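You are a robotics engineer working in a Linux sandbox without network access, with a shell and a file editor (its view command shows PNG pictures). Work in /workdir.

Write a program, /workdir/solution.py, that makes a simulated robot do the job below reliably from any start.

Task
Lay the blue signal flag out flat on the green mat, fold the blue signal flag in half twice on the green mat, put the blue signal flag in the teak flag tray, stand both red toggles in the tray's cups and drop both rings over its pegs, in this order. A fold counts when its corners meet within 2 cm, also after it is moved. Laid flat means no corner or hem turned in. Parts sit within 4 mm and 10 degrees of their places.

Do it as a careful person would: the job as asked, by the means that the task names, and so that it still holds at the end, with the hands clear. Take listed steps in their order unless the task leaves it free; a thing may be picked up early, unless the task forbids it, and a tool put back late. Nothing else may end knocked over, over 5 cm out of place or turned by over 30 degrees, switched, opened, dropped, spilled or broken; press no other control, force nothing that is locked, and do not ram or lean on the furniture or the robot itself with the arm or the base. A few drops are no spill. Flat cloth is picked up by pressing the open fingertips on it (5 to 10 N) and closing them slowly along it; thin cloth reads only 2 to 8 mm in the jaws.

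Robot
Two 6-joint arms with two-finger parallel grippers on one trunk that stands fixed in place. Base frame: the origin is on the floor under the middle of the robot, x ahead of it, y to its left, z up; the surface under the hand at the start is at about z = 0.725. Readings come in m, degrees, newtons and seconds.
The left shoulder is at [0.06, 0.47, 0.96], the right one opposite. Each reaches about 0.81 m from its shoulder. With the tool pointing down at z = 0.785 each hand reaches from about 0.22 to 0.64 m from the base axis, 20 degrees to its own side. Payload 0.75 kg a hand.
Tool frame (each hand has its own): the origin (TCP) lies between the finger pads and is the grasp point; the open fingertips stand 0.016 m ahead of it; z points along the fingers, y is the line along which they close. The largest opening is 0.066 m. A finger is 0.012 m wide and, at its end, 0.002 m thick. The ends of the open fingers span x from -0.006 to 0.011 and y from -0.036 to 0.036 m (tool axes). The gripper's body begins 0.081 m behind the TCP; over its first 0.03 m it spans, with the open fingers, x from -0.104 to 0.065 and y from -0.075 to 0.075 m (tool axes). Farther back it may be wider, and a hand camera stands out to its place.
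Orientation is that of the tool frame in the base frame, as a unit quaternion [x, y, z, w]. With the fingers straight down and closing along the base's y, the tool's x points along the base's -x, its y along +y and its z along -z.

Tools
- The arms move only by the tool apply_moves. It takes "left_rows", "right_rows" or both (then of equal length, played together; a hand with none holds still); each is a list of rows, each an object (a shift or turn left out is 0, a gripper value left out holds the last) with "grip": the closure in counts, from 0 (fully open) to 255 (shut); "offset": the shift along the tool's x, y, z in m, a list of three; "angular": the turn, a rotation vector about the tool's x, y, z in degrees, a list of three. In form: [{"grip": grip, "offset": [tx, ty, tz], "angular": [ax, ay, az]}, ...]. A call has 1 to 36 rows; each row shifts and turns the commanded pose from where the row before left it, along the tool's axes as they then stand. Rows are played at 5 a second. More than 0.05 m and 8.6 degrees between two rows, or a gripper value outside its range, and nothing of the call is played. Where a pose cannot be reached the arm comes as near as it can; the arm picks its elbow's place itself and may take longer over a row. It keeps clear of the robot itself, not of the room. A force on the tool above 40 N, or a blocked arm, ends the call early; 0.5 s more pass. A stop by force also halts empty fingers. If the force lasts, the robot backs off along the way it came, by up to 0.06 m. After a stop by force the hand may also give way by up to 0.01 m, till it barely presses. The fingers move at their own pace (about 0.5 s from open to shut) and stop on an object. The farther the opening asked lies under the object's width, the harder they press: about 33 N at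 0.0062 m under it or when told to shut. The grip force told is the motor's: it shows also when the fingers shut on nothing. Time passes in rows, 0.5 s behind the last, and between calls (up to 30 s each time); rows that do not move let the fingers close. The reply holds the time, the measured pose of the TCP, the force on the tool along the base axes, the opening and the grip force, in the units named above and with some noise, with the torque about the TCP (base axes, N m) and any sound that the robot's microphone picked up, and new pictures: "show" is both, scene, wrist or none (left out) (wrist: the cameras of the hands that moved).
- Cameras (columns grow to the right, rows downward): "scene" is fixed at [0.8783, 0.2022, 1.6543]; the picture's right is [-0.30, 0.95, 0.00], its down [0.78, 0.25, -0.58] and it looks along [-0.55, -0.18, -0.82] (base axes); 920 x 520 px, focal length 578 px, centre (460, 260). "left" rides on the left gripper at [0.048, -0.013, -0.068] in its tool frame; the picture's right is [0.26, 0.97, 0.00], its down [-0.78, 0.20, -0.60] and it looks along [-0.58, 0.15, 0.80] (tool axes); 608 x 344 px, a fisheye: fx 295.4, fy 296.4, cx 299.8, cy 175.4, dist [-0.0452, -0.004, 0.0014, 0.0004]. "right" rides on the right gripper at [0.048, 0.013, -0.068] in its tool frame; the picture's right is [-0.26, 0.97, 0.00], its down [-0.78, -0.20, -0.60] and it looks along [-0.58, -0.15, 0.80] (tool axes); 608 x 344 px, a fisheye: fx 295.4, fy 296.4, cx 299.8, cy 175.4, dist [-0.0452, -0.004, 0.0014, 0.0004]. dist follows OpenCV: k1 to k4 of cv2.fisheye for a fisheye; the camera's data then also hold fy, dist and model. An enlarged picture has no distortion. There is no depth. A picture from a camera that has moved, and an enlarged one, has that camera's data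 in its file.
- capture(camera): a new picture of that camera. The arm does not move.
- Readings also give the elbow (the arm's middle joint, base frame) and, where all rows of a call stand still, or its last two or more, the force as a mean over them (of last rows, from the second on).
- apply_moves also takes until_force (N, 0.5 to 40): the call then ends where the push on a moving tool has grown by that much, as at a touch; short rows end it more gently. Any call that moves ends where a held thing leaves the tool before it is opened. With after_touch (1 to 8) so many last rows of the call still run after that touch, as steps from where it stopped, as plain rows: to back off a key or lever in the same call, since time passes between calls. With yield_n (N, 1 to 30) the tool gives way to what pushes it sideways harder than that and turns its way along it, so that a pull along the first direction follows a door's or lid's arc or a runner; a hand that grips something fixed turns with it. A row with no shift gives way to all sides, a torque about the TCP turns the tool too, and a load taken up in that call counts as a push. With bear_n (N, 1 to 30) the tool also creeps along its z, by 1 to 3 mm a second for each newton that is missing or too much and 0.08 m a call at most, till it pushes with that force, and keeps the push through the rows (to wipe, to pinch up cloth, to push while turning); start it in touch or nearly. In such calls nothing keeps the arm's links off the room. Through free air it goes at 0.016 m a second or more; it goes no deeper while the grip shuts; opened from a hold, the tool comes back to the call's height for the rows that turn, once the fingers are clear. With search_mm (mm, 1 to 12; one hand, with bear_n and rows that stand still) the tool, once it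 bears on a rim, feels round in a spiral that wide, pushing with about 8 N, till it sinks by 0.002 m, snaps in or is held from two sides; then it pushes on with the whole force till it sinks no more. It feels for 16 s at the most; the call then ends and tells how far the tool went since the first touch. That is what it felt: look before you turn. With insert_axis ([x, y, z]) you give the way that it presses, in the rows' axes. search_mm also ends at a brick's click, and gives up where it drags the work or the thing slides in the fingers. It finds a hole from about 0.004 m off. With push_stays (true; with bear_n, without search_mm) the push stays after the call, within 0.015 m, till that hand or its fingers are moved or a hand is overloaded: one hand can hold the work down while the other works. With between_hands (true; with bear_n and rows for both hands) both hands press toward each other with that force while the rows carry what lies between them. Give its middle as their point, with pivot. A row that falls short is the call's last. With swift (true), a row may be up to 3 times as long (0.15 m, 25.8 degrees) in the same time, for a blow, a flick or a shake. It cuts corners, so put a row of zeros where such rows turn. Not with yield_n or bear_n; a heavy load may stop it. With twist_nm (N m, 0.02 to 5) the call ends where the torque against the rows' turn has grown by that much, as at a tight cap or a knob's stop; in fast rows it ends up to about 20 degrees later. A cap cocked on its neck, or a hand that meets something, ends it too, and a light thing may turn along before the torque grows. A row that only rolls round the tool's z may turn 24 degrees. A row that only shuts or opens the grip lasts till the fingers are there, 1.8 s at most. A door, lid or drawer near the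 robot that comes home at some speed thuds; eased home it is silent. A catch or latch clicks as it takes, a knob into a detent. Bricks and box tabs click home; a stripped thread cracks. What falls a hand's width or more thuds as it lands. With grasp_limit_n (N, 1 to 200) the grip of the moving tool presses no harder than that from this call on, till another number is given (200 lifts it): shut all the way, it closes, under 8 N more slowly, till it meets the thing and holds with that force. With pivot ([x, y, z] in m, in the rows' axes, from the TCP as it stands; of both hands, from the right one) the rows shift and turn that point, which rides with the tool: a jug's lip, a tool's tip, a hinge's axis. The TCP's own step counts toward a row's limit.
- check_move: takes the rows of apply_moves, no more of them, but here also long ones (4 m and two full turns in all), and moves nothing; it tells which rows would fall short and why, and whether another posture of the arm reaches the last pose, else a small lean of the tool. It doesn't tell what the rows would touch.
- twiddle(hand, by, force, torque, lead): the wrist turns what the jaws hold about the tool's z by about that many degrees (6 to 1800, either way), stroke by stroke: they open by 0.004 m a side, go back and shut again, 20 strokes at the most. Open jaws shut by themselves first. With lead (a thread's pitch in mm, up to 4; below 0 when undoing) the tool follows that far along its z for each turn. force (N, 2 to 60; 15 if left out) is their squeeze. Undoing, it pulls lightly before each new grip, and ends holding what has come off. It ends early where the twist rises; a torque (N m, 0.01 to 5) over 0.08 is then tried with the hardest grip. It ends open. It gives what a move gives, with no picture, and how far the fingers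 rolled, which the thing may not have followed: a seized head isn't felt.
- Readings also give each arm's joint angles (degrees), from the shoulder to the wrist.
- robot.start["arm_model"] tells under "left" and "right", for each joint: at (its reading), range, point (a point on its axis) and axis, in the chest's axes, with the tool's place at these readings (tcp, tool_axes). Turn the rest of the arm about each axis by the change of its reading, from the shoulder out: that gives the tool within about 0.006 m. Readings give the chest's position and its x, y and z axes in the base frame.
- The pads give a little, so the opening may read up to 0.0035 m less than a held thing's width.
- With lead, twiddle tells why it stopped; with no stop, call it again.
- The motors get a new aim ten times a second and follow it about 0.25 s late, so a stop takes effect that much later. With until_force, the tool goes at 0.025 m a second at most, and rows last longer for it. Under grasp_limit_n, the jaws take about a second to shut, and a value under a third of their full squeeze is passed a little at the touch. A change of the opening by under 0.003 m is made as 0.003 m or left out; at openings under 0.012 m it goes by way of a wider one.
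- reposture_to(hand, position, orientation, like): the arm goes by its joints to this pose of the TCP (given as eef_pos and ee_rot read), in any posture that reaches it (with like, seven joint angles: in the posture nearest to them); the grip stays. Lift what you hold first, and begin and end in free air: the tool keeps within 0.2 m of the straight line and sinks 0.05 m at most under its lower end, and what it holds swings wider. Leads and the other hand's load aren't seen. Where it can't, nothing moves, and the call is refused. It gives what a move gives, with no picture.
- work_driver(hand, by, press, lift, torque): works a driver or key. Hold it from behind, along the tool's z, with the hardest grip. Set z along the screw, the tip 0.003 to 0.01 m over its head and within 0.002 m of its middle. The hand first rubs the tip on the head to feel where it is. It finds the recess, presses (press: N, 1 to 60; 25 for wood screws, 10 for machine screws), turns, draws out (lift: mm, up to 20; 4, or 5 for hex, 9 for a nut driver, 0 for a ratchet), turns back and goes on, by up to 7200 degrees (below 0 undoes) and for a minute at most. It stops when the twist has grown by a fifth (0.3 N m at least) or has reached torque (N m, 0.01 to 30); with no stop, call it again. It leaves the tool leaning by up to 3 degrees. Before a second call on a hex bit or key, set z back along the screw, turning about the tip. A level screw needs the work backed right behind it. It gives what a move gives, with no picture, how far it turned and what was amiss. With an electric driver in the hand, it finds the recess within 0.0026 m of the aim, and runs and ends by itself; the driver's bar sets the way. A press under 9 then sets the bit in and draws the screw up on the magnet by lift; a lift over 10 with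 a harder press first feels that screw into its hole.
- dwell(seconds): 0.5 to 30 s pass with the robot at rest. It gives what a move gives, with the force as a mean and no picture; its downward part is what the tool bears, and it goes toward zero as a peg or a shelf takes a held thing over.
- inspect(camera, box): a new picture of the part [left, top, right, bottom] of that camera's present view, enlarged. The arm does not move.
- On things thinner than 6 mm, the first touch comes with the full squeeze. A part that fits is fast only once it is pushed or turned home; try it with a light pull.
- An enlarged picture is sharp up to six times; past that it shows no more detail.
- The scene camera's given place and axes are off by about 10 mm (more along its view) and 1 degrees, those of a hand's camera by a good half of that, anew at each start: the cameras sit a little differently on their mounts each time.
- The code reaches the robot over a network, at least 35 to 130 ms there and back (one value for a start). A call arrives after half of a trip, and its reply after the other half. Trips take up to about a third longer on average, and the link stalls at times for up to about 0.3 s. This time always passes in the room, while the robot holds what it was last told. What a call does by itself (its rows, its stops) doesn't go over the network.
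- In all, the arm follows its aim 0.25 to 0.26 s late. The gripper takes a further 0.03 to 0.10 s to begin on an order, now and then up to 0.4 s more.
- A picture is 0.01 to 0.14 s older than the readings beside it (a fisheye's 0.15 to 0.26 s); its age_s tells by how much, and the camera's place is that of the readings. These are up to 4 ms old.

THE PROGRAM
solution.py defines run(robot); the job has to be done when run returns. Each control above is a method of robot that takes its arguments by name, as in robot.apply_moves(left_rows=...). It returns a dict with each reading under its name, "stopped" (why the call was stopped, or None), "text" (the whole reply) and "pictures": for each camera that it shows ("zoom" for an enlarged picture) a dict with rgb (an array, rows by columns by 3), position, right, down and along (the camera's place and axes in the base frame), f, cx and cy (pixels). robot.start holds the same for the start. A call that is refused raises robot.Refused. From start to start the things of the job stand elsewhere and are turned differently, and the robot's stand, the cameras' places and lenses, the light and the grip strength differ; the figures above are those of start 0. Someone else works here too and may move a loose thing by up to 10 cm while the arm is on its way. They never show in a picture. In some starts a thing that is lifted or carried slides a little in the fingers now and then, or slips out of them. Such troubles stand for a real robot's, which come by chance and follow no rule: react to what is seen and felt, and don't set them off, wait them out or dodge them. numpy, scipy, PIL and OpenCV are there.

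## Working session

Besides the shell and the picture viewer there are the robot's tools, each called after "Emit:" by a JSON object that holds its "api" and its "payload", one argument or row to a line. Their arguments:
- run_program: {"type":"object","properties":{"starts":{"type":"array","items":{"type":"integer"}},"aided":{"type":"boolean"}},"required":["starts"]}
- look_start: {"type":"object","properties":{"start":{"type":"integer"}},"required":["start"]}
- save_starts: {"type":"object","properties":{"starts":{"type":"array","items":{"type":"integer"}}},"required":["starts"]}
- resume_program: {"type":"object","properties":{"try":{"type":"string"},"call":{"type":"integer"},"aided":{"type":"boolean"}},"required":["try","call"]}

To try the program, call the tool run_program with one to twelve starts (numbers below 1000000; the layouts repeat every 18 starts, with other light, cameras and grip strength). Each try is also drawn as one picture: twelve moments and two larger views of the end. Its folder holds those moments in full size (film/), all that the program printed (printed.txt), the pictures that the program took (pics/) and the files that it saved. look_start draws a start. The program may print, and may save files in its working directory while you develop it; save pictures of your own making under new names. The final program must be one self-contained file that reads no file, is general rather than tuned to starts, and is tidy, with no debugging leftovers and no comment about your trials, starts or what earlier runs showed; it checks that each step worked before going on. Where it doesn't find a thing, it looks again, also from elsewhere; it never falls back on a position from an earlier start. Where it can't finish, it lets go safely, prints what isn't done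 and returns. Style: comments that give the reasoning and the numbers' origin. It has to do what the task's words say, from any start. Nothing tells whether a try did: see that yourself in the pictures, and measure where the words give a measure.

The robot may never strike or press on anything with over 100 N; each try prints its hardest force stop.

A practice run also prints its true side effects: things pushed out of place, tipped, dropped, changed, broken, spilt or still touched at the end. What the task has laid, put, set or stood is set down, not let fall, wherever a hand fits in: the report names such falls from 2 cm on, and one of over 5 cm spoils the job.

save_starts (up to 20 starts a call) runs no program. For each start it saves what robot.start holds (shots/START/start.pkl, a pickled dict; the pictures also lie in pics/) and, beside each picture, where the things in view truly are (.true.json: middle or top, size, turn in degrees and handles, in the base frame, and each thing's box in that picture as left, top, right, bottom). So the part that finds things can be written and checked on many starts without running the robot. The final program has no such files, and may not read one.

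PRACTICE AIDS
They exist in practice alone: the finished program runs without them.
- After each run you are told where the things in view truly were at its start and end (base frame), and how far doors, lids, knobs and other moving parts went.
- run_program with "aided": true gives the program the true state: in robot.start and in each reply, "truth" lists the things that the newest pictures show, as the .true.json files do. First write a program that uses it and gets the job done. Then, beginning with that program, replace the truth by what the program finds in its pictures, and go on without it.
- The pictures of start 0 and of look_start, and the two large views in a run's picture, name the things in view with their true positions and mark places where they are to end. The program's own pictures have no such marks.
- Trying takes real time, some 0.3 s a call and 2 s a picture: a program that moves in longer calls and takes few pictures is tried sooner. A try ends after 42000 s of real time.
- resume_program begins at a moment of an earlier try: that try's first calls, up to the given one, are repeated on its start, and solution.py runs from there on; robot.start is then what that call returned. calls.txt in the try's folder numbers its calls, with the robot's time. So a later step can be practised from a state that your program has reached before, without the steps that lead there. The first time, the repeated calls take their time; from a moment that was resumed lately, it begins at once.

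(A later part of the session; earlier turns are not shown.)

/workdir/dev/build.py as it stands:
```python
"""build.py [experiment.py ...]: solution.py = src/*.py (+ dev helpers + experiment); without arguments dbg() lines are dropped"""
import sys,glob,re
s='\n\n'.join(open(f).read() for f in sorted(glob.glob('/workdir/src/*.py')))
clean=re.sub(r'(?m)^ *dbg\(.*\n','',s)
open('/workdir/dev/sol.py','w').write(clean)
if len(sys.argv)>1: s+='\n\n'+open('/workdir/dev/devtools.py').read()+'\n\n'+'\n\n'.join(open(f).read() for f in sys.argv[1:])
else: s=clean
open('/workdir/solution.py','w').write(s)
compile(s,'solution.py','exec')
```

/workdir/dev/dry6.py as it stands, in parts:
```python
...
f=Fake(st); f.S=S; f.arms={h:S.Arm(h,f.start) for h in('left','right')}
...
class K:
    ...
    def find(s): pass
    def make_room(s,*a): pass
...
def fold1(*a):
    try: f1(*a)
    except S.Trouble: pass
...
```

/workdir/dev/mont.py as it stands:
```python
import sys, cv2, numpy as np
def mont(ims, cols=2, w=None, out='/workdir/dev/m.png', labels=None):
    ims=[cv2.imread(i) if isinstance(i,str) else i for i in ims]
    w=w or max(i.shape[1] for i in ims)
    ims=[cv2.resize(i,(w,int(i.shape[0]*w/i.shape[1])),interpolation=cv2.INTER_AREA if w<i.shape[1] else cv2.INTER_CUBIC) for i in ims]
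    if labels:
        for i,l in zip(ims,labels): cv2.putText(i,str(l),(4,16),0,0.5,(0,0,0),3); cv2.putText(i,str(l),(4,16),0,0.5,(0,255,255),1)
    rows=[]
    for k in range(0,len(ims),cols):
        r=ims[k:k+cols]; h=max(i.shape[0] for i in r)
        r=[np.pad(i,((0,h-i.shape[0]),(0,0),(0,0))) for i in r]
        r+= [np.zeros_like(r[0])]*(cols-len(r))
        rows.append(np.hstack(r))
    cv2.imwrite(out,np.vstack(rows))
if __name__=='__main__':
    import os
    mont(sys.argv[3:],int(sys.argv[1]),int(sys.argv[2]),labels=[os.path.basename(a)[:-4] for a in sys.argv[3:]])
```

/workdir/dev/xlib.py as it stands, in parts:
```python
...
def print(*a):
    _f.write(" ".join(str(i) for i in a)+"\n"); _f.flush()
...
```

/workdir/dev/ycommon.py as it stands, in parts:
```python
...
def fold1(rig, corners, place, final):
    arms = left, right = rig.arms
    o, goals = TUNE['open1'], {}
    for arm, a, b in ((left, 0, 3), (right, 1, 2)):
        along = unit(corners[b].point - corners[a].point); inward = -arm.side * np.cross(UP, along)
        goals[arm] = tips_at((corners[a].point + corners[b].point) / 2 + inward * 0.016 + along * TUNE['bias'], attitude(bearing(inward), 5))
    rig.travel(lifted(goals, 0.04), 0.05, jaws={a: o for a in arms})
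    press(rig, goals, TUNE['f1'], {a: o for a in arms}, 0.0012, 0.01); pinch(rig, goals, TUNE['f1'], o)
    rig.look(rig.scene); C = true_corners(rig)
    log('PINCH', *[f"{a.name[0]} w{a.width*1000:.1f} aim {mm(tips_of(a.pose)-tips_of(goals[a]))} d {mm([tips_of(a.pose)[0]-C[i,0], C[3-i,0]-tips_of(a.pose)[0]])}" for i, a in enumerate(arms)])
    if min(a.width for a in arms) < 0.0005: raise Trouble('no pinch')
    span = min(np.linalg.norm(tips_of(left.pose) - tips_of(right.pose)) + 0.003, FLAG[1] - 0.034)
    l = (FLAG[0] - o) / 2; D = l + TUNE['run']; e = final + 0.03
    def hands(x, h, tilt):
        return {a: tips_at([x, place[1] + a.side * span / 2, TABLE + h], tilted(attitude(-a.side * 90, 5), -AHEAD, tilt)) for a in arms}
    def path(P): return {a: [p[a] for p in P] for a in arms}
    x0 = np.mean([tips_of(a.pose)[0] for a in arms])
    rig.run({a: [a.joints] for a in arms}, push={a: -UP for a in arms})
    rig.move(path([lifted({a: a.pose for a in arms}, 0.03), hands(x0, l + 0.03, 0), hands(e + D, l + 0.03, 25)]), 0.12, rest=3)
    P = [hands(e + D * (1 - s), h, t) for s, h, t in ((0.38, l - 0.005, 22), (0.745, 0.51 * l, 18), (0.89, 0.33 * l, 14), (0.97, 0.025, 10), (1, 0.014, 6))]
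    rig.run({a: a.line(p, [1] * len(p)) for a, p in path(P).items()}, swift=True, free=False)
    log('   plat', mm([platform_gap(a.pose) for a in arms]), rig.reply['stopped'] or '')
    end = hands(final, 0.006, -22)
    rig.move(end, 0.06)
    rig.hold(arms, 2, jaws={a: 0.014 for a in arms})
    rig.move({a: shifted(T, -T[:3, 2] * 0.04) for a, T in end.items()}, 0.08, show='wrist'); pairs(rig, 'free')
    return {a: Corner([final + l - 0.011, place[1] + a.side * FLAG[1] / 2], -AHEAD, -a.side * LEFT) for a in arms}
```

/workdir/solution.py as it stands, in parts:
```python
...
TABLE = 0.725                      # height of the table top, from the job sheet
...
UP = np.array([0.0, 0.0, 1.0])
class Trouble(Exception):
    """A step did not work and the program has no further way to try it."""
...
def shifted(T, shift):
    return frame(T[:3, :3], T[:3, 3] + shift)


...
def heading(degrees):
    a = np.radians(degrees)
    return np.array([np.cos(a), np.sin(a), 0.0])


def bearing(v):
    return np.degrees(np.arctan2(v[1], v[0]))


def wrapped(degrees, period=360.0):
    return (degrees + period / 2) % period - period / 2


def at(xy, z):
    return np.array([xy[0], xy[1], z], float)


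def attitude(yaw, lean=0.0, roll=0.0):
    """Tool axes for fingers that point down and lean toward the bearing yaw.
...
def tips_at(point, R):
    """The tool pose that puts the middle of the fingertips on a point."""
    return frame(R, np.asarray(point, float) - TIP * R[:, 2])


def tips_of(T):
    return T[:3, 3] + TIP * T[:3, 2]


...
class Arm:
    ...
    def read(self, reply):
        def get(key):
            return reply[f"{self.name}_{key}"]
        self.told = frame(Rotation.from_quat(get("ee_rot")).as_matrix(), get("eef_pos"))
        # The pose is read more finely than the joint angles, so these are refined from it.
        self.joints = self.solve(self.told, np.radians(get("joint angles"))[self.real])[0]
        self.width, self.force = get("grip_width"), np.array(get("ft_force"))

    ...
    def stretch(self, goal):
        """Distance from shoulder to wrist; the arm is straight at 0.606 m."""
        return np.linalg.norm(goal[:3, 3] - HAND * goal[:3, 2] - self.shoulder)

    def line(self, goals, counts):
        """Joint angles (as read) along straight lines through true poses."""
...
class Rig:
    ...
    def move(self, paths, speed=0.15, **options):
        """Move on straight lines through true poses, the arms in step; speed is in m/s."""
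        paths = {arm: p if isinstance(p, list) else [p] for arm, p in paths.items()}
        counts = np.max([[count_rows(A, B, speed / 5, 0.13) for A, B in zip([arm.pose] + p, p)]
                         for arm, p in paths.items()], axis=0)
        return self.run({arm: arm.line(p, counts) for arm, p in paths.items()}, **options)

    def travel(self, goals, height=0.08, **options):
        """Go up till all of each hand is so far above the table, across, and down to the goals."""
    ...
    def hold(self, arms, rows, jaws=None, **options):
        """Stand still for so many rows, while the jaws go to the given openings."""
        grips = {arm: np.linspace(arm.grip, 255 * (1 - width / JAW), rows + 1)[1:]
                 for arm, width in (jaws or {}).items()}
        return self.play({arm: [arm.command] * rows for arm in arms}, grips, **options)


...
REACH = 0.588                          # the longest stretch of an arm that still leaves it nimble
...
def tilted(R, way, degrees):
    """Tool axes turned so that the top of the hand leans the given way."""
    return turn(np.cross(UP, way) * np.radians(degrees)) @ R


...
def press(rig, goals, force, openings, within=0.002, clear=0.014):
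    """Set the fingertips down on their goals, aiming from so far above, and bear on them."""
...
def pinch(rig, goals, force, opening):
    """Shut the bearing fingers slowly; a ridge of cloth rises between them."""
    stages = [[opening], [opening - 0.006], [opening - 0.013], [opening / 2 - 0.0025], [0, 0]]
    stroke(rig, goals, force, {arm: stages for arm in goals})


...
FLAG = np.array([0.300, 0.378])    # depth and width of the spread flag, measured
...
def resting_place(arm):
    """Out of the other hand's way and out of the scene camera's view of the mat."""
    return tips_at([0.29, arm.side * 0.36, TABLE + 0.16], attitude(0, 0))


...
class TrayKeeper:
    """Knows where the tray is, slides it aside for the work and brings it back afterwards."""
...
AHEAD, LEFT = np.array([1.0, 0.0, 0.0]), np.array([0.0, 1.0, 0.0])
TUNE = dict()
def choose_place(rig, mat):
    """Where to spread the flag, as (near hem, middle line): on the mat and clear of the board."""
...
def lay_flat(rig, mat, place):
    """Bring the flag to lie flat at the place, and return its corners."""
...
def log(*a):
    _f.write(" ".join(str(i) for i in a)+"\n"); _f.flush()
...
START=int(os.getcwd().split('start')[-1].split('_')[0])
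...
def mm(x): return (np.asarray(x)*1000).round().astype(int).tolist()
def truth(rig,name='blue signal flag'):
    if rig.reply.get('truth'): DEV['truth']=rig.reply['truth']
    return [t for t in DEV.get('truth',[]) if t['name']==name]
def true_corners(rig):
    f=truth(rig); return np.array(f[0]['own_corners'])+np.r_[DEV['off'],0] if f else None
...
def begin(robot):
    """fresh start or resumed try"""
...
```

```bash
cd /workdir; for r in 027 029; do cat runs/${r}_start*/log.txt | grep -E '^S (FOLD1|2shut|2laid|2low|2drag|FOLD2)' | sed -E 's/ [lr]\[[^]]*\]w[0-9.]*//g' | cut -c1-130 | head -24; done; for r in 030 031 032; do echo $r; cat runs/${r}_start*/log.txt | grep -E '^(Q|S) FOLD2' | cut -c1-120; done; sed -n 1,200p dev/y7.py | cut -c1-220 | head -60
```

```text
S FOLD1    t94 C [[286,213,0],[297,-166,2],[303,-161,3],[302,209,5]] d03 17 d12 8 MAX 379 open 0.46 top 0.746 
S 2shut    t114 C [[287,212,0],[310,-160,0],[311,-154,1],[303,207,5]] d03 17 d12 6 MAX 373 open 0.44 top 0.747 
S 2drag    t122 C [[301,36,0],[274,-276,46],[305,-263,176],[316,30,5]] d03 17 d12 134 MAX 347 open 0.34 top 0.918 
S 2laid    t128 C [[300,35,0],[297,-139,8],[291,19,29],[314,29,5]] d03 16 d12 160 MAX 174 open 0.25 top 0.789 
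S FOLD2    t133 C [[299,33,0],[292,-133,3],[293,21,15],[314,28,4]] d03 16 d12 154 MAX 166 open 0.26 top 0.773 
S FOLD1    t119 C [[261,162,0],[292,-208,1],[288,-212,5],[270,156,7]] d03 13 d12 7 MAX 375 open 0.45 top 0.737 
S FOLD1    t108 C [[258,166,1],[277,-209,0],[282,-208,2],[276,161,6]] d03 19 d12 5 MAX 375 open 0.48 top 0.741 
S 2shut    t135 C [[265,163,1],[277,-200,0],[279,-207,1],[282,156,6]] d03 19 d12 7 MAX 370 open 0.44 top 0.744 
S 2drag    t144 C [[292,19,0],[248,-310,47],[268,-247,189],[303,5,4]] d03 18 d12 157 MAX 335 open 0.34 top 0.918 
S 2laid    t151 C [[291,16,0],[243,-128,0],[270,-11,31],[303,3,3]] d03 18 d12 124 MAX 152 open 0.27 top 0.76 
S FOLD2    t156 C [[291,16,0],[243,-130,0],[266,-1,23],[303,3,3]] d03 18 d12 133 MAX 154 open 0.27 top 0.759 
S FOLD1    t159 C [[350,222,0],[302,-150,11],[298,-110,15],[344,217,16]] d03 18 d12 40 MAX 375 open 0.41 top 0.747 
S 2shut    t182 C [[358,228,0],[300,-135,18],[280,-102,0],[351,224,15]] d03 17 d12 43 MAX 368 open 0.4 top 0.747 
S 2shut    t209 C [[350,193,0],[316,-150,16],[298,-131,10],[342,189,15]] d03 17 d12 27 MAX 345 open 0.36 top 0.756 
S 2drag    t218 C [[328,-16,0],[312,-237,184],[299,-222,164],[320,-18,11]] d03 14 d12 28 MAX 288 open 0.25 top 0.929 
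S 2low     t224 C [[325,-21,0],[337,-33,43],[326,-26,22],[318,-22,12]] d03 14 d12 25 MAX 46 open 0.2 top 0.79 
S 2low     t225 C [[324,-22,0],[338,-29,26],[325,-25,9],[319,-20,8]] d03 10 d12 22 MAX 30 open 0.2 top 0.773 
S FOLD2    t231 C [[323,-9,0],[338,-7,14],[325,-4,1],[317,-8,4]] d03 7 d12 19 MAX 23 open 0.2 top 0.748 
S FOLD1    t77 C [[292,109,0],[275,-262,10],[276,-232,9],[298,91,22]] d03 29 d12 30 MAX 372 open 0.5 top 0.747 
S 2shut    t101 C [[300,109,0],[277,-261,12],[262,-236,8],[304,89,22]] d03 30 d12 29 MAX 371 open 0.48 top 0.759 
S 2drag    t106 C [[289,12,0],[291,-263,177],[263,-248,159],[292,-6,22]] d03 29 d12 37 MAX 327 open 0.34 top 0.926 
S 2low     t112 C [[289,12,0],[312,-35,44],[282,-20,31],[287,-4,20]] d03 26 d12 36 MAX 68 open 0.25 top 0.769 
S 2low     t113 C [[288,12,0],[308,-31,24],[280,-10,26],[281,-3,11]] d03 20 d12 35 MAX 53 open 0.25 top 0.751 
S FOLD2    t119 C [[286,32,0],[304,4,33],[275,15,24],[280,17,12]] d03 20 d12 32 MAX 47 open 0.26 top 0.758 
S FOLD1    t82 C [[263,132,0],[284,-245,2],[268,-241,0],[251,114,18]] d03 28 d12 17 MAX 378 open 0.54 top 0.743 
S FOLD1    t98 C [[270,144,0],[271,-227,9],[271,-216,13],[266,139,7]] d03 9 d12 12 MAX 371 open 0.48 top 0.744 
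S 2shut    t125 C [[276,143,0],[268,-225,1],[268,-215,3],[271,138,7]] d03 10 d12 10 MAX 368 open 0.47 top 0.744 
S 2drag    t130 C [[280,58,0],[220,-301,10],[266,-242,168],[275,53,8]] d03 11 d12 175 MAX 364 open 0.39 top 0.904 
S 2low     t137 C [[280,58,0],[233,-117,0],[269,51,27],[276,56,8]] d03 9 d12 174 MAX 181 open 0.27 top 0.776 
S 2low     t138 C [[280,58,0],[235,-113,0],[271,57,9],[277,58,5]] d03 6 d12 174 MAX 177 open 0.26 top 0.776 
S FOLD2    t144 C [[279,58,0],[235,-113,0],[273,57,2],[277,58,2]] d03 3 d12 174 MAX 177 open 0.26 top 0.776 
S FOLD1    t105 C [[315,99,0],[274,-272,11],[267,-244,13],[320,90,21]] d03 23 d12 29 MAX 373 open 0.49 top 0.746 
030
S FOLD2    t124 C [[418,-255,29],[542,-535,2],[538,-539,0],[414,-258,27]] d03 5 d12 6 MAX 310 open 0.41 top 0.759 
S FOLD2    t171 C [[342,-21,3],[356,-71,7],[340,-62,10],[349,-29,12]] d03 14 d12 19 MAX 52 open 0.23 top 0.765 
S FOLD2    t132 C [[354,8,1],[363,1,13],[350,31,2],[357,9,3]] d03 4 d12 34 MAX 34 open 0.22 top 0.752 
S FOLD2    t180 C [[392,57,0],[389,54,12],[396,56,5],[382,54,1]] d03 10 d12 10 MAX 15 open 0.26 top 0.75 
031
S FOLD2    t138 r[305,-28,81]w8.4 C [[330,47,2],[354,22,13],[345,34,12],[328,43,9]] d03 8 d12 15 MAX 36 open 0.26 top 0.
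S FOLD2    t114 r[353,-70,79]w8.1 C [[364,6,1],[355,-17,9],[364,32,16],[358,5,6]] d03 8 d12 50 MAX 50 open 0.24 top 0.75
S FOLD2    t109 r[336,-75,78]w7.4 C [[386,-3,2],[440,-119,11],[347,-27,17],[386,-8,12]] d03 11 d12 131 MAX 131 open 0.28
S FOLD2    t117 r[328,-87,76]w7.7 C [[340,-14,1],[332,-22,15],[343,14,7],[337,-15,2]] d03 3 d12 38 MAX 38 open 0.23 top 
S FOLD2    t119 r[326,-68,74]w7.8 C [[345,10,1],[351,-21,17],[350,-10,28],[345,10,7]] d03 6 d12 16 MAX 35 open 0.22 top 
S FOLD2    t128 r[358,-51,79]w8.4 C [[365,22,2],[358,-5,13],[375,29,28],[363,21,5]] d03 4 d12 41 MAX 41 open 0.24 top 0.
S FOLD2    t118 r[327,-59,78]w8.5 C [[347,12,3],[347,-27,3],[340,-26,10],[337,7,12]] d03 14 d12 10 MAX 39 open 0.22 top 
S FOLD2    t111 r[346,-58,70]w6.4 C [[358,29,2],[348,-7,5],[363,13,28],[351,27,5]] d03 8 d12 34 MAX 37 open 0.25 top 0.7
S FOLD2    t121 r[334,31,71]w7.2 C [[360,171,3],[337,-3,15],[366,55,7],[360,166,15]] d03 13 d12 65 MAX 176 open 0.21 top
032
S FOLD2    t129 r[379,-72,77]w14.0 C [[432,10,2],[423,-12,31],[416,32,16],[424,11,4]] d03 8 d12 47 MAX 47 open 0.23 top 
S FOLD2    t119 r[375,-70,75]w14.3 C [[437,15,2],[484,-42,4],[390,32,4],[441,3,11]] d03 16 d12 120 MAX 120 open 0.26 top
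S FOLD2    t127 r[382,-28,77]w13.8 C [[410,58,3],[400,-81,11],[403,54,42],[410,49,12]] d03 13 d12 139 MAX 140 open 0.26 
S FOLD2    t111 r[381,-90,75]w13.6 C [[418,-1,2],[410,9,12],[392,25,6],[412,-2,2]] d03 6 d12 25 MAX 37 open 0.23 top 0.7
S FOLD2    t127 r[343,-53,79]w13.8 C [[406,27,2],[459,-78,3],[368,47,12],[403,17,8]] d03 12 d12 155 MAX 155 open 0.29 to
S FOLD2    t122 r[353,-100,77]w14.1 C [[375,-18,1],[366,-21,31],[366,4,5],[369,-19,2]] d03 6 d12 36 MAX 36 open 0.21 top
S FOLD2    t133 r[357,-54,76]w13.6 C [[384,36,2],[385,18,25],[375,45,8],[383,35,3]] d03 2 d12 33 MAX 33 open 0.21 top 0.
S FOLD2    t128 r[349,-71,77]w13.5 C [[419,1,1],[447,-42,6],[379,37,4],[407,6,8]] d03 15 d12 104 MAX 104 open 0.26 top 0
S FOLD2    t141 r[376,3,74]w13.6 C [[440,70,1],[425,74,34],[395,102,7],[435,69,9]] d03 9 d12 49 MAX 56 open 0.21 top 0.7
S FOLD2    t136 r[382,-103,77]w14.1 C [[408,-27,1],[410,-38,27],[402,-5,13],[405,-28,3]] d03 4 d12 37 MAX 37 open 0.23 t
S FOLD2    t122 r[349,1,76]w13.9 C [[381,80,1],[369,82,24],[367,95,24],[379,81,1]] d03 2 d12 13 MAX 31 open 0.21 top 0.7
def toe_at(point, R):
    return frame(R, np.asarray(point, float) - R @ [0.0085, 0, TIP])

def far_hem(rig, arm, point, tag):
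    view = rig.look(arm); dbg('keep', rig, tag, view)
    dbg('keep', rig, tag + 'z', rig.close_up(arm, view, [point + [x, y, 0] for x in (-0.03, 0.015) for y in (-0.04, 0.04)]))
    hem = Border(view, point, 0.06, 0.0005).hem(point - LEFT * 0.05, LEFT, AHEAD, 0.1, 0.015)
    return None if hem is None else hem[0] + hem[1] * 0.05

def shape(rig, tag):
    C = true_corners(rig); f = truth(rig)[0]; D = np.linalg.norm(C[:, None] - C, axis=2) * 1000; m = C.mean(0) * [1, 1, 0] + TABLE * UP
    log(f"Q {tag:7s} t{rig.reply['t']:.0f} MAX {D.max():.0f} at {mm(m[:2])} {mm(C - m)} open {f['lies_open']} top {f['top_z']}".replace(', ', ','), *[f"w{a.width*1000:.1f}" for a in rig.arms], (rig.reply['stopped'] or ''

def least(values, good):
    for v in values:
        if good(v): break
    return v

def pat(rig, corners):
    for ids in ((0, 1), (3, 2)):
        goals = {}
        for arm, i in zip(rig.arms, ids):
            p = corners[i].spot(0.009, 0.009); out = arm.outward(p)
            goals[arm] = tips_at(p, attitude(out, least(range(0, 45, 3), lambda l: arm.stretch(tips_at(p + UP * 0.04, attitude(out, l))) < REACH - 0.01)))
        rig.travel(lifted(goals, 0.03), 0.04, jaws={a: 0.004 for a in goals})
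        rig.move({a: resting(T) for a, T in goals.items()}, 0.05, push={a: -5 * UP for a in goals}, rest=1); let_up(rig, list(goals))
    rig.look(rig.scene); rig.hold(rig.arms, 1, show='scene'); log('   pat', mm(true_corners(rig)[:, 2] - TABLE))

def aimed(rig, arm, T, force, opening, clear):
    aim = T
    for attempt in range(3):
        press(rig, {arm: aim}, force, {arm: opening}, 0.0012, clear)
        miss = (tips_of(arm.pose) - tips_of(T)) * [1, 1, 0]; log('   miss', arm.name[0], (miss[:2] * 1000).round(1))
        if attempt == 2 or np.abs(miss).max() < 0.0032: return
        aim = shifted(aim, -0.6 * miss); rig.run({arm: [arm.joints] * 2}, push={arm: -UP}); rig.move({arm: shifted(arm.pose, UP * 0.008)}, 0.04)

def fold2(rig, far):
    near = rig.left if far is rig.right else rig.right; arms = [near, far]; o = 0.044; mode = TUNE['mode']; o2 = TUNE['o2']
    C = true_corners(rig); y = C[:, 1].mean() - 0.001
    N = tips_at([C[:, 0].mean() - 0.141 + TUNE['depth'], y, TABLE], attitude(0, TUNE['lean']))
    rig.travel({far: lookout(far, at([C[:, 0].mean() - 0.06, y], TABLE), 0.33, -far.side * 70, 35)}, 0.08, jaws={far: JAW}); rig.travel({near: shifted(N, UP * 0.05)}, 0.08, jaws={near: o}, rest=2)
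    log('   gap watch', mm(hand_gap(far.pose, N))); dbg('wrist', rig, 'edge', near)
    aimed(rig, near, N, TUNE['f2'], o, 0.022); dbg('wrist', rig, 'edgedown', near)
    pinch(rig, {near: N}, TUNE['f2'], o); rig.hold([near], 1, show='both'); dbg('wrist', rig, 'nshut', near); dbg('wrist', rig, 'nshut', far); shape(rig, 'near')
    if near.width < 0.0005: raise Trouble('no near pinch')
    C = true_corners(rig); A, B = (C[0] + C[3]) / 2, (C[1] + C[2]) / 2; out = unit(np.cross(A - B, UP))
    hem = at((A + B) / 2 + out * np.sqrt(max(0, 0.189 ** 2 - np.sum((A - B) ** 2) / 4)), TABLE) - LEFT * 0.001
    def far_pose(hem, lean):
        R = attitude(-far.side * mode, lean); way = unit(R[:, 1] * [1, 1, 0]) * -np.sign(R[0, 1])
        return dipped(tips_at(hem + AHEAD * (0.005 + way[0] * o2 / 2), R), -way, 0.0006, o2), way
    lf = least(range(0, 30, 2), lambda l: far.stretch(shifted(far_pose(hem, l)[0], UP * 0.04)) < REACH - 0.004); F, way = far_pose(hem, lf)
    p = tips_of(near.pose); leaning = lambda l: resting(tips_at(at(p, TABLE + 0.002), attitude(0, l)))
    ln = least(range(TUNE['lean'], 46, 2), lambda l: hand_gap(leaning(l), shifted(F, way * o2 / 2)) > 0.014)
    rig.run({near: [near.joints]}, push={near: -UP}); rig.move({near: leaning(ln)}, 0.05)
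    rig.travel({far: shifted(F, UP * 0.04)}, 0.1, jaws={far: o2}, rest=2)
    view = rig.look(far); dbg('keep', rig, 'hem', view); P = Border(view, hem, 0.05, 0.0005); P = P.points[(P.normals[:, 0] > 0.8) & (np.abs(P.points[:, 1] - hem[1]) < 0.025)]
    log('   hem', mm(hem[:2]), None if len(P) < 10 else mm(np.median(P[:, 0]) + 0.002 - hem[0]), 'leans', ln, lf, 'gap', mm(hand_gap(near.pose, F)), 'plat', mm(platform_gap(near.pose)))
    if len(P) >= 10: hem[0] = np.median(P[:, 0]) + 0.002; F, way = far_pose(hem, lf)
    aimed(rig, far, F, TUNE['f2'], o2, 0.012); stroke(rig, {far: F}, TUNE['f2'], {far: [[o2]]}); dbg('wrist', rig, 'down', far)
    rig.move({far: tips_at(tips_of(far.pose) + way * (o2 - 0.004) / 2, F[:3, :3])}, 0.014, push={far: -TUNE['f2'] * UP}, jaws={far: 0}, rest=2, show='wrist')
```

```bash
cd /workdir; ls runs/037_start216 runs/037_start216/pics | head -60; python3 dev/mont.py 3 608 runs/037_start{216,222,223}/s*roll*.jpg runs/037_start{216,222,223}/s*FOLD2z*.jpg
```

```text
runs/037_start216:
calls.txt
film
film.png
log.txt
pics
printed.txt
s01_trayr.jpg
s02_trayr.jpg
s03_sidesl.jpg
s04_sidesr.jpg
s05_sidesl.jpg
s06_sidesr.jpg
s07_rollr.jpg
s08_overr.jpg
s09_shutr.jpg
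s10_halfs.jpg
s11_FOLD2zr.jpg
s12_SQ1l.jpg
s13_SQ2l.jpg
s14_SQzr.jpg
solution.py
views.pkl

runs/037_start216/pics:
000_left.json
000_left.png
000_right.json
000_right.png
000_scene.json
000_scene.png
002_scene.json
002_scene.png
003_scene.json
003_scene.png
004_right.json
004_right.png
011_scene.json
011_scene.png
012_right.json
012_right.png
014_scene.json
014_scene.png
015_left.json
015_left.png
015_right.json
015_right.png
030_left.json
030_left.png
030_right.json
030_right.png
046_scene.json
046_scene.png
054_left.json
054_left.png
054_right.json
054_right.png
055_left.json
055_left.png
055_right.json
```

View /workdir/dev/m.png

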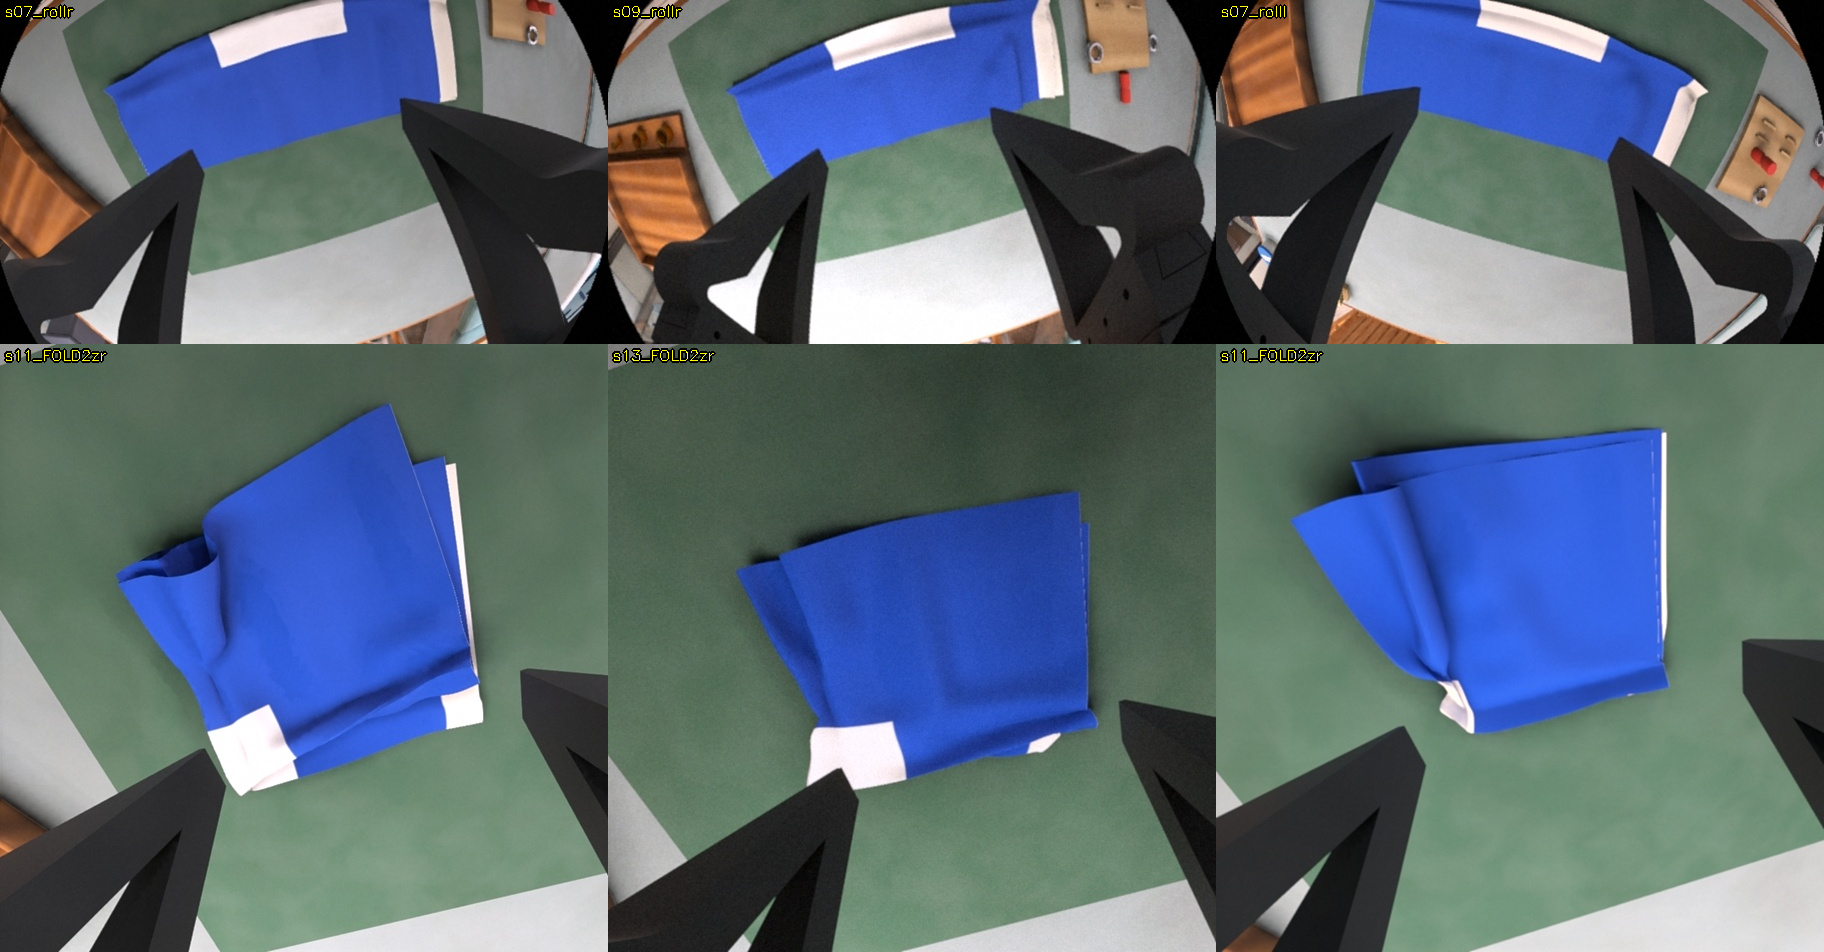

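```bash
cd /workdir; cat > dev/chain.py <<'E'
import numpy as np
def sim(rows,tau=0.08,damp=2.0,n=6,L=0.158):
    # rows: list of (y,h) at 0.2 s; first is the start. Returns slope of the last link and of the chord at first touch
    rows=np.array(rows,float)/1000; dt=0.0005; seg=L/n
    P=np.array([[rows[0,0],rows[0,1]-seg*i] for i in range(n+1)]); V=np.zeros_like(P); h=rows[0].copy(); h2=h.copy(); first=None; slack=1
    for k in range(int((len(rows)*0.2+0.6)/dt)):
        t=k*dt; c=np.array([np.interp(t,np.arange(len(rows))*0.2,rows[:,j]) for j in (0,1)])
        h+=(c-h)*dt/tau; h2+=(h-h2)*dt/tau
        V[:,1]-=9.81*dt; V*=1-damp*dt; Q=P+V*dt; Q[0]=h2
        for _ in range(6):
            for i in range(n):
                d=Q[i+1]-Q[i]; e=(np.hypot(*d)-seg)*d/np.hypot(*d)
                if i==0: Q[1]-=e
                else: Q[i]+=e/2; Q[i+1]-=e/2
            pen=np.maximum(-Q[:,1],0); Q[:,1]+=pen; s=Q[:,0]-P[:,0]; Q[:,0]-=np.clip(s,-0.6*pen,0.6*pen)
        V=(Q-P)/dt; P=Q
        if P[-1,1]<=1e-4 and first is None:
            a=lambda d: round(np.degrees(np.arctan2(d[0],d[1])))
            first=(round(t,2),'last',a(P[-2]-P[-1]),'chord',a(P[0]-P[-1]),'tip y',round(P[-1,0]*1000),'v',V[-1].round(2))
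    return first,'end',round((P[0,0]-P[-1,0])*1000),'tip',round(P[-1,0]*1000)
l=157
V={'now':[(0,l+35),(90,l-5),(176,80),(210,52),(229,28),(236,16)],
'fast':[(0,l+25),(135,120),(230,45),(255,20)],
'fast2':[(0,l+15),(125,95),(225,30),(245,16)],
'pre':[(100,l+35),(0,l+35),(0,l+35),(135,125),(230,45),(255,20)],
'pre0':[(100,l+35),(0,l+35),(135,125),(230,45),(255,20)],
'pre2':[(160,l+35),(80,l+35),(0,l+35),(110,125),(200,55),(235,20)],
'pre3':[(140,l+35),(0,l+35),(0,l+25),(110,110),(200,45),(230,18)],
'pre4':[(140,l+35),(0,l+35),(90,120),(180,55),(220,18)],
'pre5':[(80,l+35),(0,l+30),(0,l+20),(90,115),(170,55),(210,18)],
}
for k,r in V.items():
    for tau,damp in ((0.05,1),(0.1,1),(0.08,5)): print(k,tau,damp,*sim(r,tau,damp))
E
python3 dev/chain.py
```

```text
now 0.05 1 (0.32, 'last', 50, 'chord', 25, 'tip y', 35, 'v', array([ 0.58, -0.4 ])) end 153 tip 83
now 0.1 1 (0.37, 'last', 27, 'chord', 18, 'tip y', 32, 'v', array([ 0.46, -0.29])) end 154 tip 82
now 0.08 5 (0.36, 'last', 32, 'chord', 25, 'tip y', 26, 'v', array([ 0.36, -0.26])) end 154 tip 82
fast 0.05 1 (0.3, 'last', 78, 'chord', 38, 'tip y', 40, 'v', array([ 0.69, -0.28])) end 151 tip 104
fast 0.1 1 (0.31, 'last', 40, 'chord', 26, 'tip y', 17, 'v', array([ 0.38, -0.18])) end 153 tip 102
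fast 0.08 5 (0.31, 'last', 45, 'chord', 34, 'tip y', 18, 'v', array([ 0.36, -0.17])) end 153 tip 102
fast2 0.05 1 (0.13, 'last', 0, 'chord', 11, 'tip y', 0, 'v', array([ 0.  , -0.18])) end 153 tip 92
fast2 0.1 1 (0.18, 'last', 2, 'chord', 10, 'tip y', 0, 'v', array([ 0.  , -0.15])) end 154 tip 91
fast2 0.08 5 (0.16, 'last', 1, 'chord', 10, 'tip y', 0, 'v', array([ 0.  , -0.16])) end 154 tip 91
pre 0.05 1 (0.73, 'last', 84, 'chord', 41, 'tip y', 51, 'v', array([ 1.26, -0.71])) end 87 tip 168
pre 0.1 1 (0.77, 'last', 58, 'chord', 34, 'tip y', 32, 'v', array([ 0.96, -0.64])) end 104 tip 151
pre 0.08 5 (0.77, 'last', 57, 'chord', 43, 'tip y', 32, 'v', array([ 0.55, -0.33])) end 153 tip 102
pre0 0.05 1 (0.63, 'last', 90, 'chord', 56, 'tip y', 89, 'v', array([ 0.03, -0.48])) end 152 tip 103
pre0 0.1 1 (0.61, 'last', 61, 'chord', 42, 'tip y', 37, 'v', array([ 0.51, -0.37])) end 151 tip 104
pre0 0.08 5 (0.58, 'last', 64, 'chord', 44, 'tip y', 37, 'v', array([ 0.43, -0.35])) end 153 tip 102
pre2 0.05 1 (0.78, 'last', 90, 'chord', 45, 'tip y', 47, 'v', array([ 0.7, -0.6])) end 146 tip 89
pre2 0.1 1 (0.8, 'last', 59, 'chord', 39, 'tip y', 19, 'v', array([ 0.78, -0.67])) end 149 tip 86
pre2 0.08 5 (0.78, 'last', 56, 'chord', 41, 'tip y', 15, 'v', array([ 0.44, -0.34])) end 153 tip 82
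pre3 0.05 1 (0.7, 'last', 36, 'chord', 45, 'tip y', -2, 'v', array([ 0.83, -0.78])) end 98 tip 132
pre3 0.1 1 (0.75, 'last', 59, 'chord', 38, 'tip y', -2, 'v', array([ 0.73, -0.35])) end 134 tip 96
pre3 0.08 5 (0.73, 'last', 50, 'chord', 41, 'tip y', -7, 'v', array([ 0.4 , -0.22])) end 154 tip 76
pre4 0.05 1 (0.64, 'last', 89, 'chord', 57, 'tip y', 36, 'v', array([ 0.34, -0.92])) end 153 tip 67
pre4 0.1 1 (0.62, 'last', 55, 'chord', 44, 'tip y', -1, 'v', array([ 0.36, -0.31])) end 154 tip 66
pre4 0.08 5 (0.44, 'last', -20, 'chord', 2, 'tip y', 52, 'v', array([-0.63, -0.34])) end 154 tip 66
pre5 0.05 1 (0.66, 'last', 36, 'chord', 37, 'tip y', -21, 'v', array([ 0.58, -0.42])) end 144 tip 66
pre5 0.1 1 (0.71, 'last', 39, 'chord', 30, 'tip y', -17, 'v', array([ 0.45, -0.3 ])) end 154 tip 56
pre5 0.08 5 (0.66, 'last', 26, 'chord', 27, 'tip y', -18, 'v', array([ 0.14, -0.15])) end 154 tip 56
```

```bash
cd /workdir; python3 - <<'E'
s=open('dev/ycommon.py').read()
s=s.replace("along * TUNE['bias']","along * TUNE['bias'][a]")
s+='''
def shape(rig, tag):
    C = true_corners(rig); f = truth(rig)[0]; D = np.linalg.norm(C[:, None] - C, axis=2) * 1000; m = C.mean(0) * [1, 1, 0] + TABLE * UP
    log(f"Q {tag:7s} t{rig.reply['t']:.0f} MAX {D.max():.0f} at {mm(m[:2])} {mm(C - m)} open {f['lies_open']} top {f['top_z']}".replace(', ', ','), *[f"w{a.width*1000:.1f}" for a in rig.arms], (rig.reply['stopped'] or '')[:60])

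def least(values, good):
    for v in values:
        if good(v): break
    return v

def aimed(rig, arm, T, force, opening, clear):
    aim = T
    for attempt in range(3):
        press(rig, {arm: aim}, force, {arm: opening}, 0.0012, clear)
        miss = (tips_of(arm.pose) - tips_of(T)) * [1, 1, 0]; log('   miss', arm.name[0], (miss[:2] * 1000).round(1), round(wrapped(bearing(arm.pose[:3,1])-bearing(T[:3,1])),1))
        if attempt == 2 or (abs(miss[1]) < 0.0025 and abs(miss[0]) < 0.005): return
        aim = shifted(aim, -0.6 * miss); rig.run({arm: [arm.joints] * 2}, push={arm: -UP}); rig.move({arm: shifted(arm.pose, UP * 0.015)}, 0.04)
ORDER=[216,217,218,219,220,221,222,223,224,228,230,232]
'''
open('dev/zcommon.py','w').write(s)
E
cat > dev/z1.py <<'E'
SWINGS = {  # travel, height, tilt; the first is the start
 'now': [(0, 192, 30), (90, 152, 22), (176, 80, 8), (210, 52, 0), (229, 28, -6), (236, 16, -10)],
 'fast': [(0, 185, 30), (130, 122, 20), (225, 48, 2), (250, 20, -10)],
 'pre': [(100, 195, 22), (0, 195, 30), (128, 128, 20), (225, 48, 2), (250, 20, -10)],
 'glide': [(0, 172, 30), (110, 125, 22), (200, 60, 8), (250, 16, -10)],
}
def fold2(rig, mat, arm, plan):
    other = rig.left if arm is rig.right else rig.right; s = arm.side; o = TUNE['o2']
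    C = true_corners(rig); y = C[:, 1].mean(); hem = at([C[:, 0].mean(), y], TABLE); yaw = bearing(C[0] + C[3] - C[1] - C[2]) - 90
    spot = hem - heading(yaw) * TUNE['back'] + LEFT * TUNE['ybias']; yaw += TUNE['delta']
    L = least(range(0, 30, 2), lambda l: arm.stretch(tips_at(spot + UP * 0.05, attitude(yaw, l))) < REACH - 0.005)
    N = tips_at(spot, attitude(yaw, L))
    rig.travel({other: resting_place(other), arm: shifted(N, UP * 0.06)}, 0.07, jaws={arm: o})
    aimed(rig, arm, N, TUNE['f2'], o, 0.022)
    pinch(rig, {arm: N}, TUNE['f2'], o)
    if arm.width < 0.0005: raise Trouble('no near pinch')
    l = (FLAG[1] - o) / 2; x0, y0 = tips_of(arm.pose)[:2]
    yend = mat.place[1] - 0.105 if s > 0 else -0.14; ystart = yend + 0.275; x1 = min(mat.place[0] - 0.03, 0.40)
    def pose(x, y, h, yaw, tilt, lean=0):
        make = lambda t: tips_at([x, y, TABLE + h], tilted(attitude(yaw, lean), -LEFT, tilt - s * t))
        return make(least(range(0, 50, 2), lambda t: arm.stretch(make(t)) < REACH - 0.01))
    rig.run({arm: [arm.joints]}, push={arm: -UP})
    rig.move({arm: [pose(x0, y0, 0.02, yaw, 0, L), pose(x0, y0, 0.09, yaw, 0, L), pose(x0, y0, 0.15, yaw, 0, L / 2), pose(x0, y0, l + 0.045, yaw, 0)]}, 0.08, rest=2, show='wrist'); shape(rig, 'hang')
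    now = 0
    for turn, name in plan:
        turned = -s * turn; S = SWINGS[name]
        if turned != now: rig.move({arm: [pose(x1, y0 + s * 0.06, l + 0.045, now + (turned - now) * u, 0) for u in (0.33, 0.67, 1)]}, 0.1); now = turned
        P = [pose(x1, ystart - d / 1000, h / 1000, turned, t) for d, h, t in S]
        rig.move({arm: [shifted(P[0], UP * 0.01), P[0]]}, 0.12, rest=4)
        if name == 'glide': rig.move({arm: P[1:]}, 0.1, free=False)
        else: rig.run({arm: arm.line(P[1:], [1] * (len(P) - 1))}, swift=True, free=False)
        end = pose(x1, yend, 0.008, turned, -22)
        rig.move({arm: end}, 0.06, show='wrist'); shape(rig, f'{name}{turn}')
        if (turn, name) != plan[-1]: rig.move({arm: [pose(x1, yend + 0.05, 0.08, turned, -10), pose(x1, yend + 0.14, l + 0.045, turned, 0)]}, 0.12)
    rig.hold([arm], 2, jaws={arm: 0.016})
    rig.move({arm: shifted(end, -end[:3, 2] * 0.05)}, 0.08, show='wrist'); shape(rig, 'FOLD2')

@guarded
def run(robot):
    rig,mat=begin(robot); k=ORDER.index(START)
    TUNE.update(open1=0.044,f1=9.0,run=0.1,bias=(0.003,0.0075),o2=0.065,back=0.058,f2=10.0,ybias=0,delta=[-5,0,5][k%3])
    log('mode',*[f'{a}={b}' for a,b in TUNE.items()][4:])
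    keeper=TrayKeeper(rig)
    rig.travel({arm: resting_place(arm) for arm in rig.arms})
    place=choose_place(rig,mat)
    keeper.find(); keeper.make_room(0.32,place[1]-FLAG[1]/2-0.012)
    corners=lay_flat(rig,mat,place)
    ends=fold1(rig,corners,place,0.33)
    if np.ptp(true_corners(rig)[:,0])>0.04: raise Trouble('fold 1')
    a=[(0,'fast'),(0,'pre')] if k%2 else [(0,'pre'),(0,'fast')]
    b=[(180,'pre'),(180,'fast'),(180,'now'),(180,'glide')] if k//2%2 else [(180,'fast'),(180,'pre'),(180,'glide'),(180,'now')]
    fold2(rig,mat,rig.right if mat.place[1]<0.02 else rig.left,a+b)
E
python3 dev/build.py dev/zcommon.py dev/z1.py && python3 dev/lint.py solution.py; cat dev/dry6.py | head -40
```

```text
import sys,os; st=int(sys.argv[1]); d=f'/tmp/fake_start{st}'; os.makedirs(d,exist_ok=True); os.chdir(d); sys.path[:0]=['/workdir','/workdir/dev']
import solution as S, numpy as np
from fake import Fake
f=Fake(st); f.S=S; f.arms={h:S.Arm(h,f.start) for h in('left','right')}
for a in f.arms.values(): a.felt=0
f.start['stopped']=f.r['stopped']=None
S.STIFFNESS=S.STIFFNESS*1e4; S.STICTION=S.STICTION*1e-3; S.bear=lambda *a:None
y=float(sys.argv[2]); C=[np.array([[0.45,y+0.189,0.725],[0.45,y-0.189,0.725],[0.442,y-0.189,0.725],[0.442,y+0.189,0.725]])]
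S.true_corners=lambda rig:C[0]
S.lay_flat=lambda *a:S.corners_from([S.at([0.42+w[0]*0.15,y+w[1]*0.189],0.725) for w in S.DIAGONALS])
class K:
    def __init__(s,r): s.tray=S.Tray([0.4,-0.43,0.2])
    def find(s): pass
    def make_room(s,*a): pass
S.TrayKeeper=K; f1=S.fold1; f2=S.fold2
def fold1(*a):
    try: f1(*a)
    except S.Trouble: pass
S.fold1=fold1
def fold2(*a):
    c=f2(*a); C[0]=np.array([[c[0]-0.06,c[1]+0.172,0.725]]*4); return c
S.fold2=fold2
S.Arm.width=property(lambda s:0.002,lambda s,v:None)
S.run(f); print(open('log.txt').read())
```

```bash
cd /workdir; sed -i 's/c=f2(\*a); C\[0\]=np.array(\[\[c\[0\]-0.06,c\[1\]+0.172,0.725\]\]\*4); return c/c=f2(*a)\n    if c is not None: C[0]=np.array([[c[0]-0.06,c[1]+0.172,0.725]]*4)\n    return c/' dev/dry6.py; for a in "216 -0.005" "218 0.02" "228 0.07" "230 -0.06"; do echo $a; python3 dev/dry6.py $a 2>&1 | grep -E 'UNREACH|Error|gap|TROUB|CRASH|FOLD2' | cut -c1-150; done
```

```text
216 -0.005
Q FOLD2   t88 MAX 378 at [446,-5] [[4,189,0],[4,-189,0],[-4,-189,0],[-4,189,0]] open 0.63 top 0.755 w2.0 w2.0 
218 0.02
Q FOLD2   t88 MAX 378 at [446,20] [[4,189,0],[4,-189,0],[-4,-189,0],[-4,189,0]] open 0.63 top 0.755 w2.0 w2.0 
228 0.07
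Q FOLD2   t89 MAX 378 at [446,70] [[4,189,0],[4,-189,0],[-4,-189,0],[-4,189,0]] open 0.63 top 0.755 w2.0 w2.0 
230 -0.06
Q FOLD2   t90 MAX 378 at [446,-60] [[4,189,0],[4,-189,0],[-4,-189,0],[-4,189,0]] open 0.63 top 0.755 w2.0 w2.0 
```

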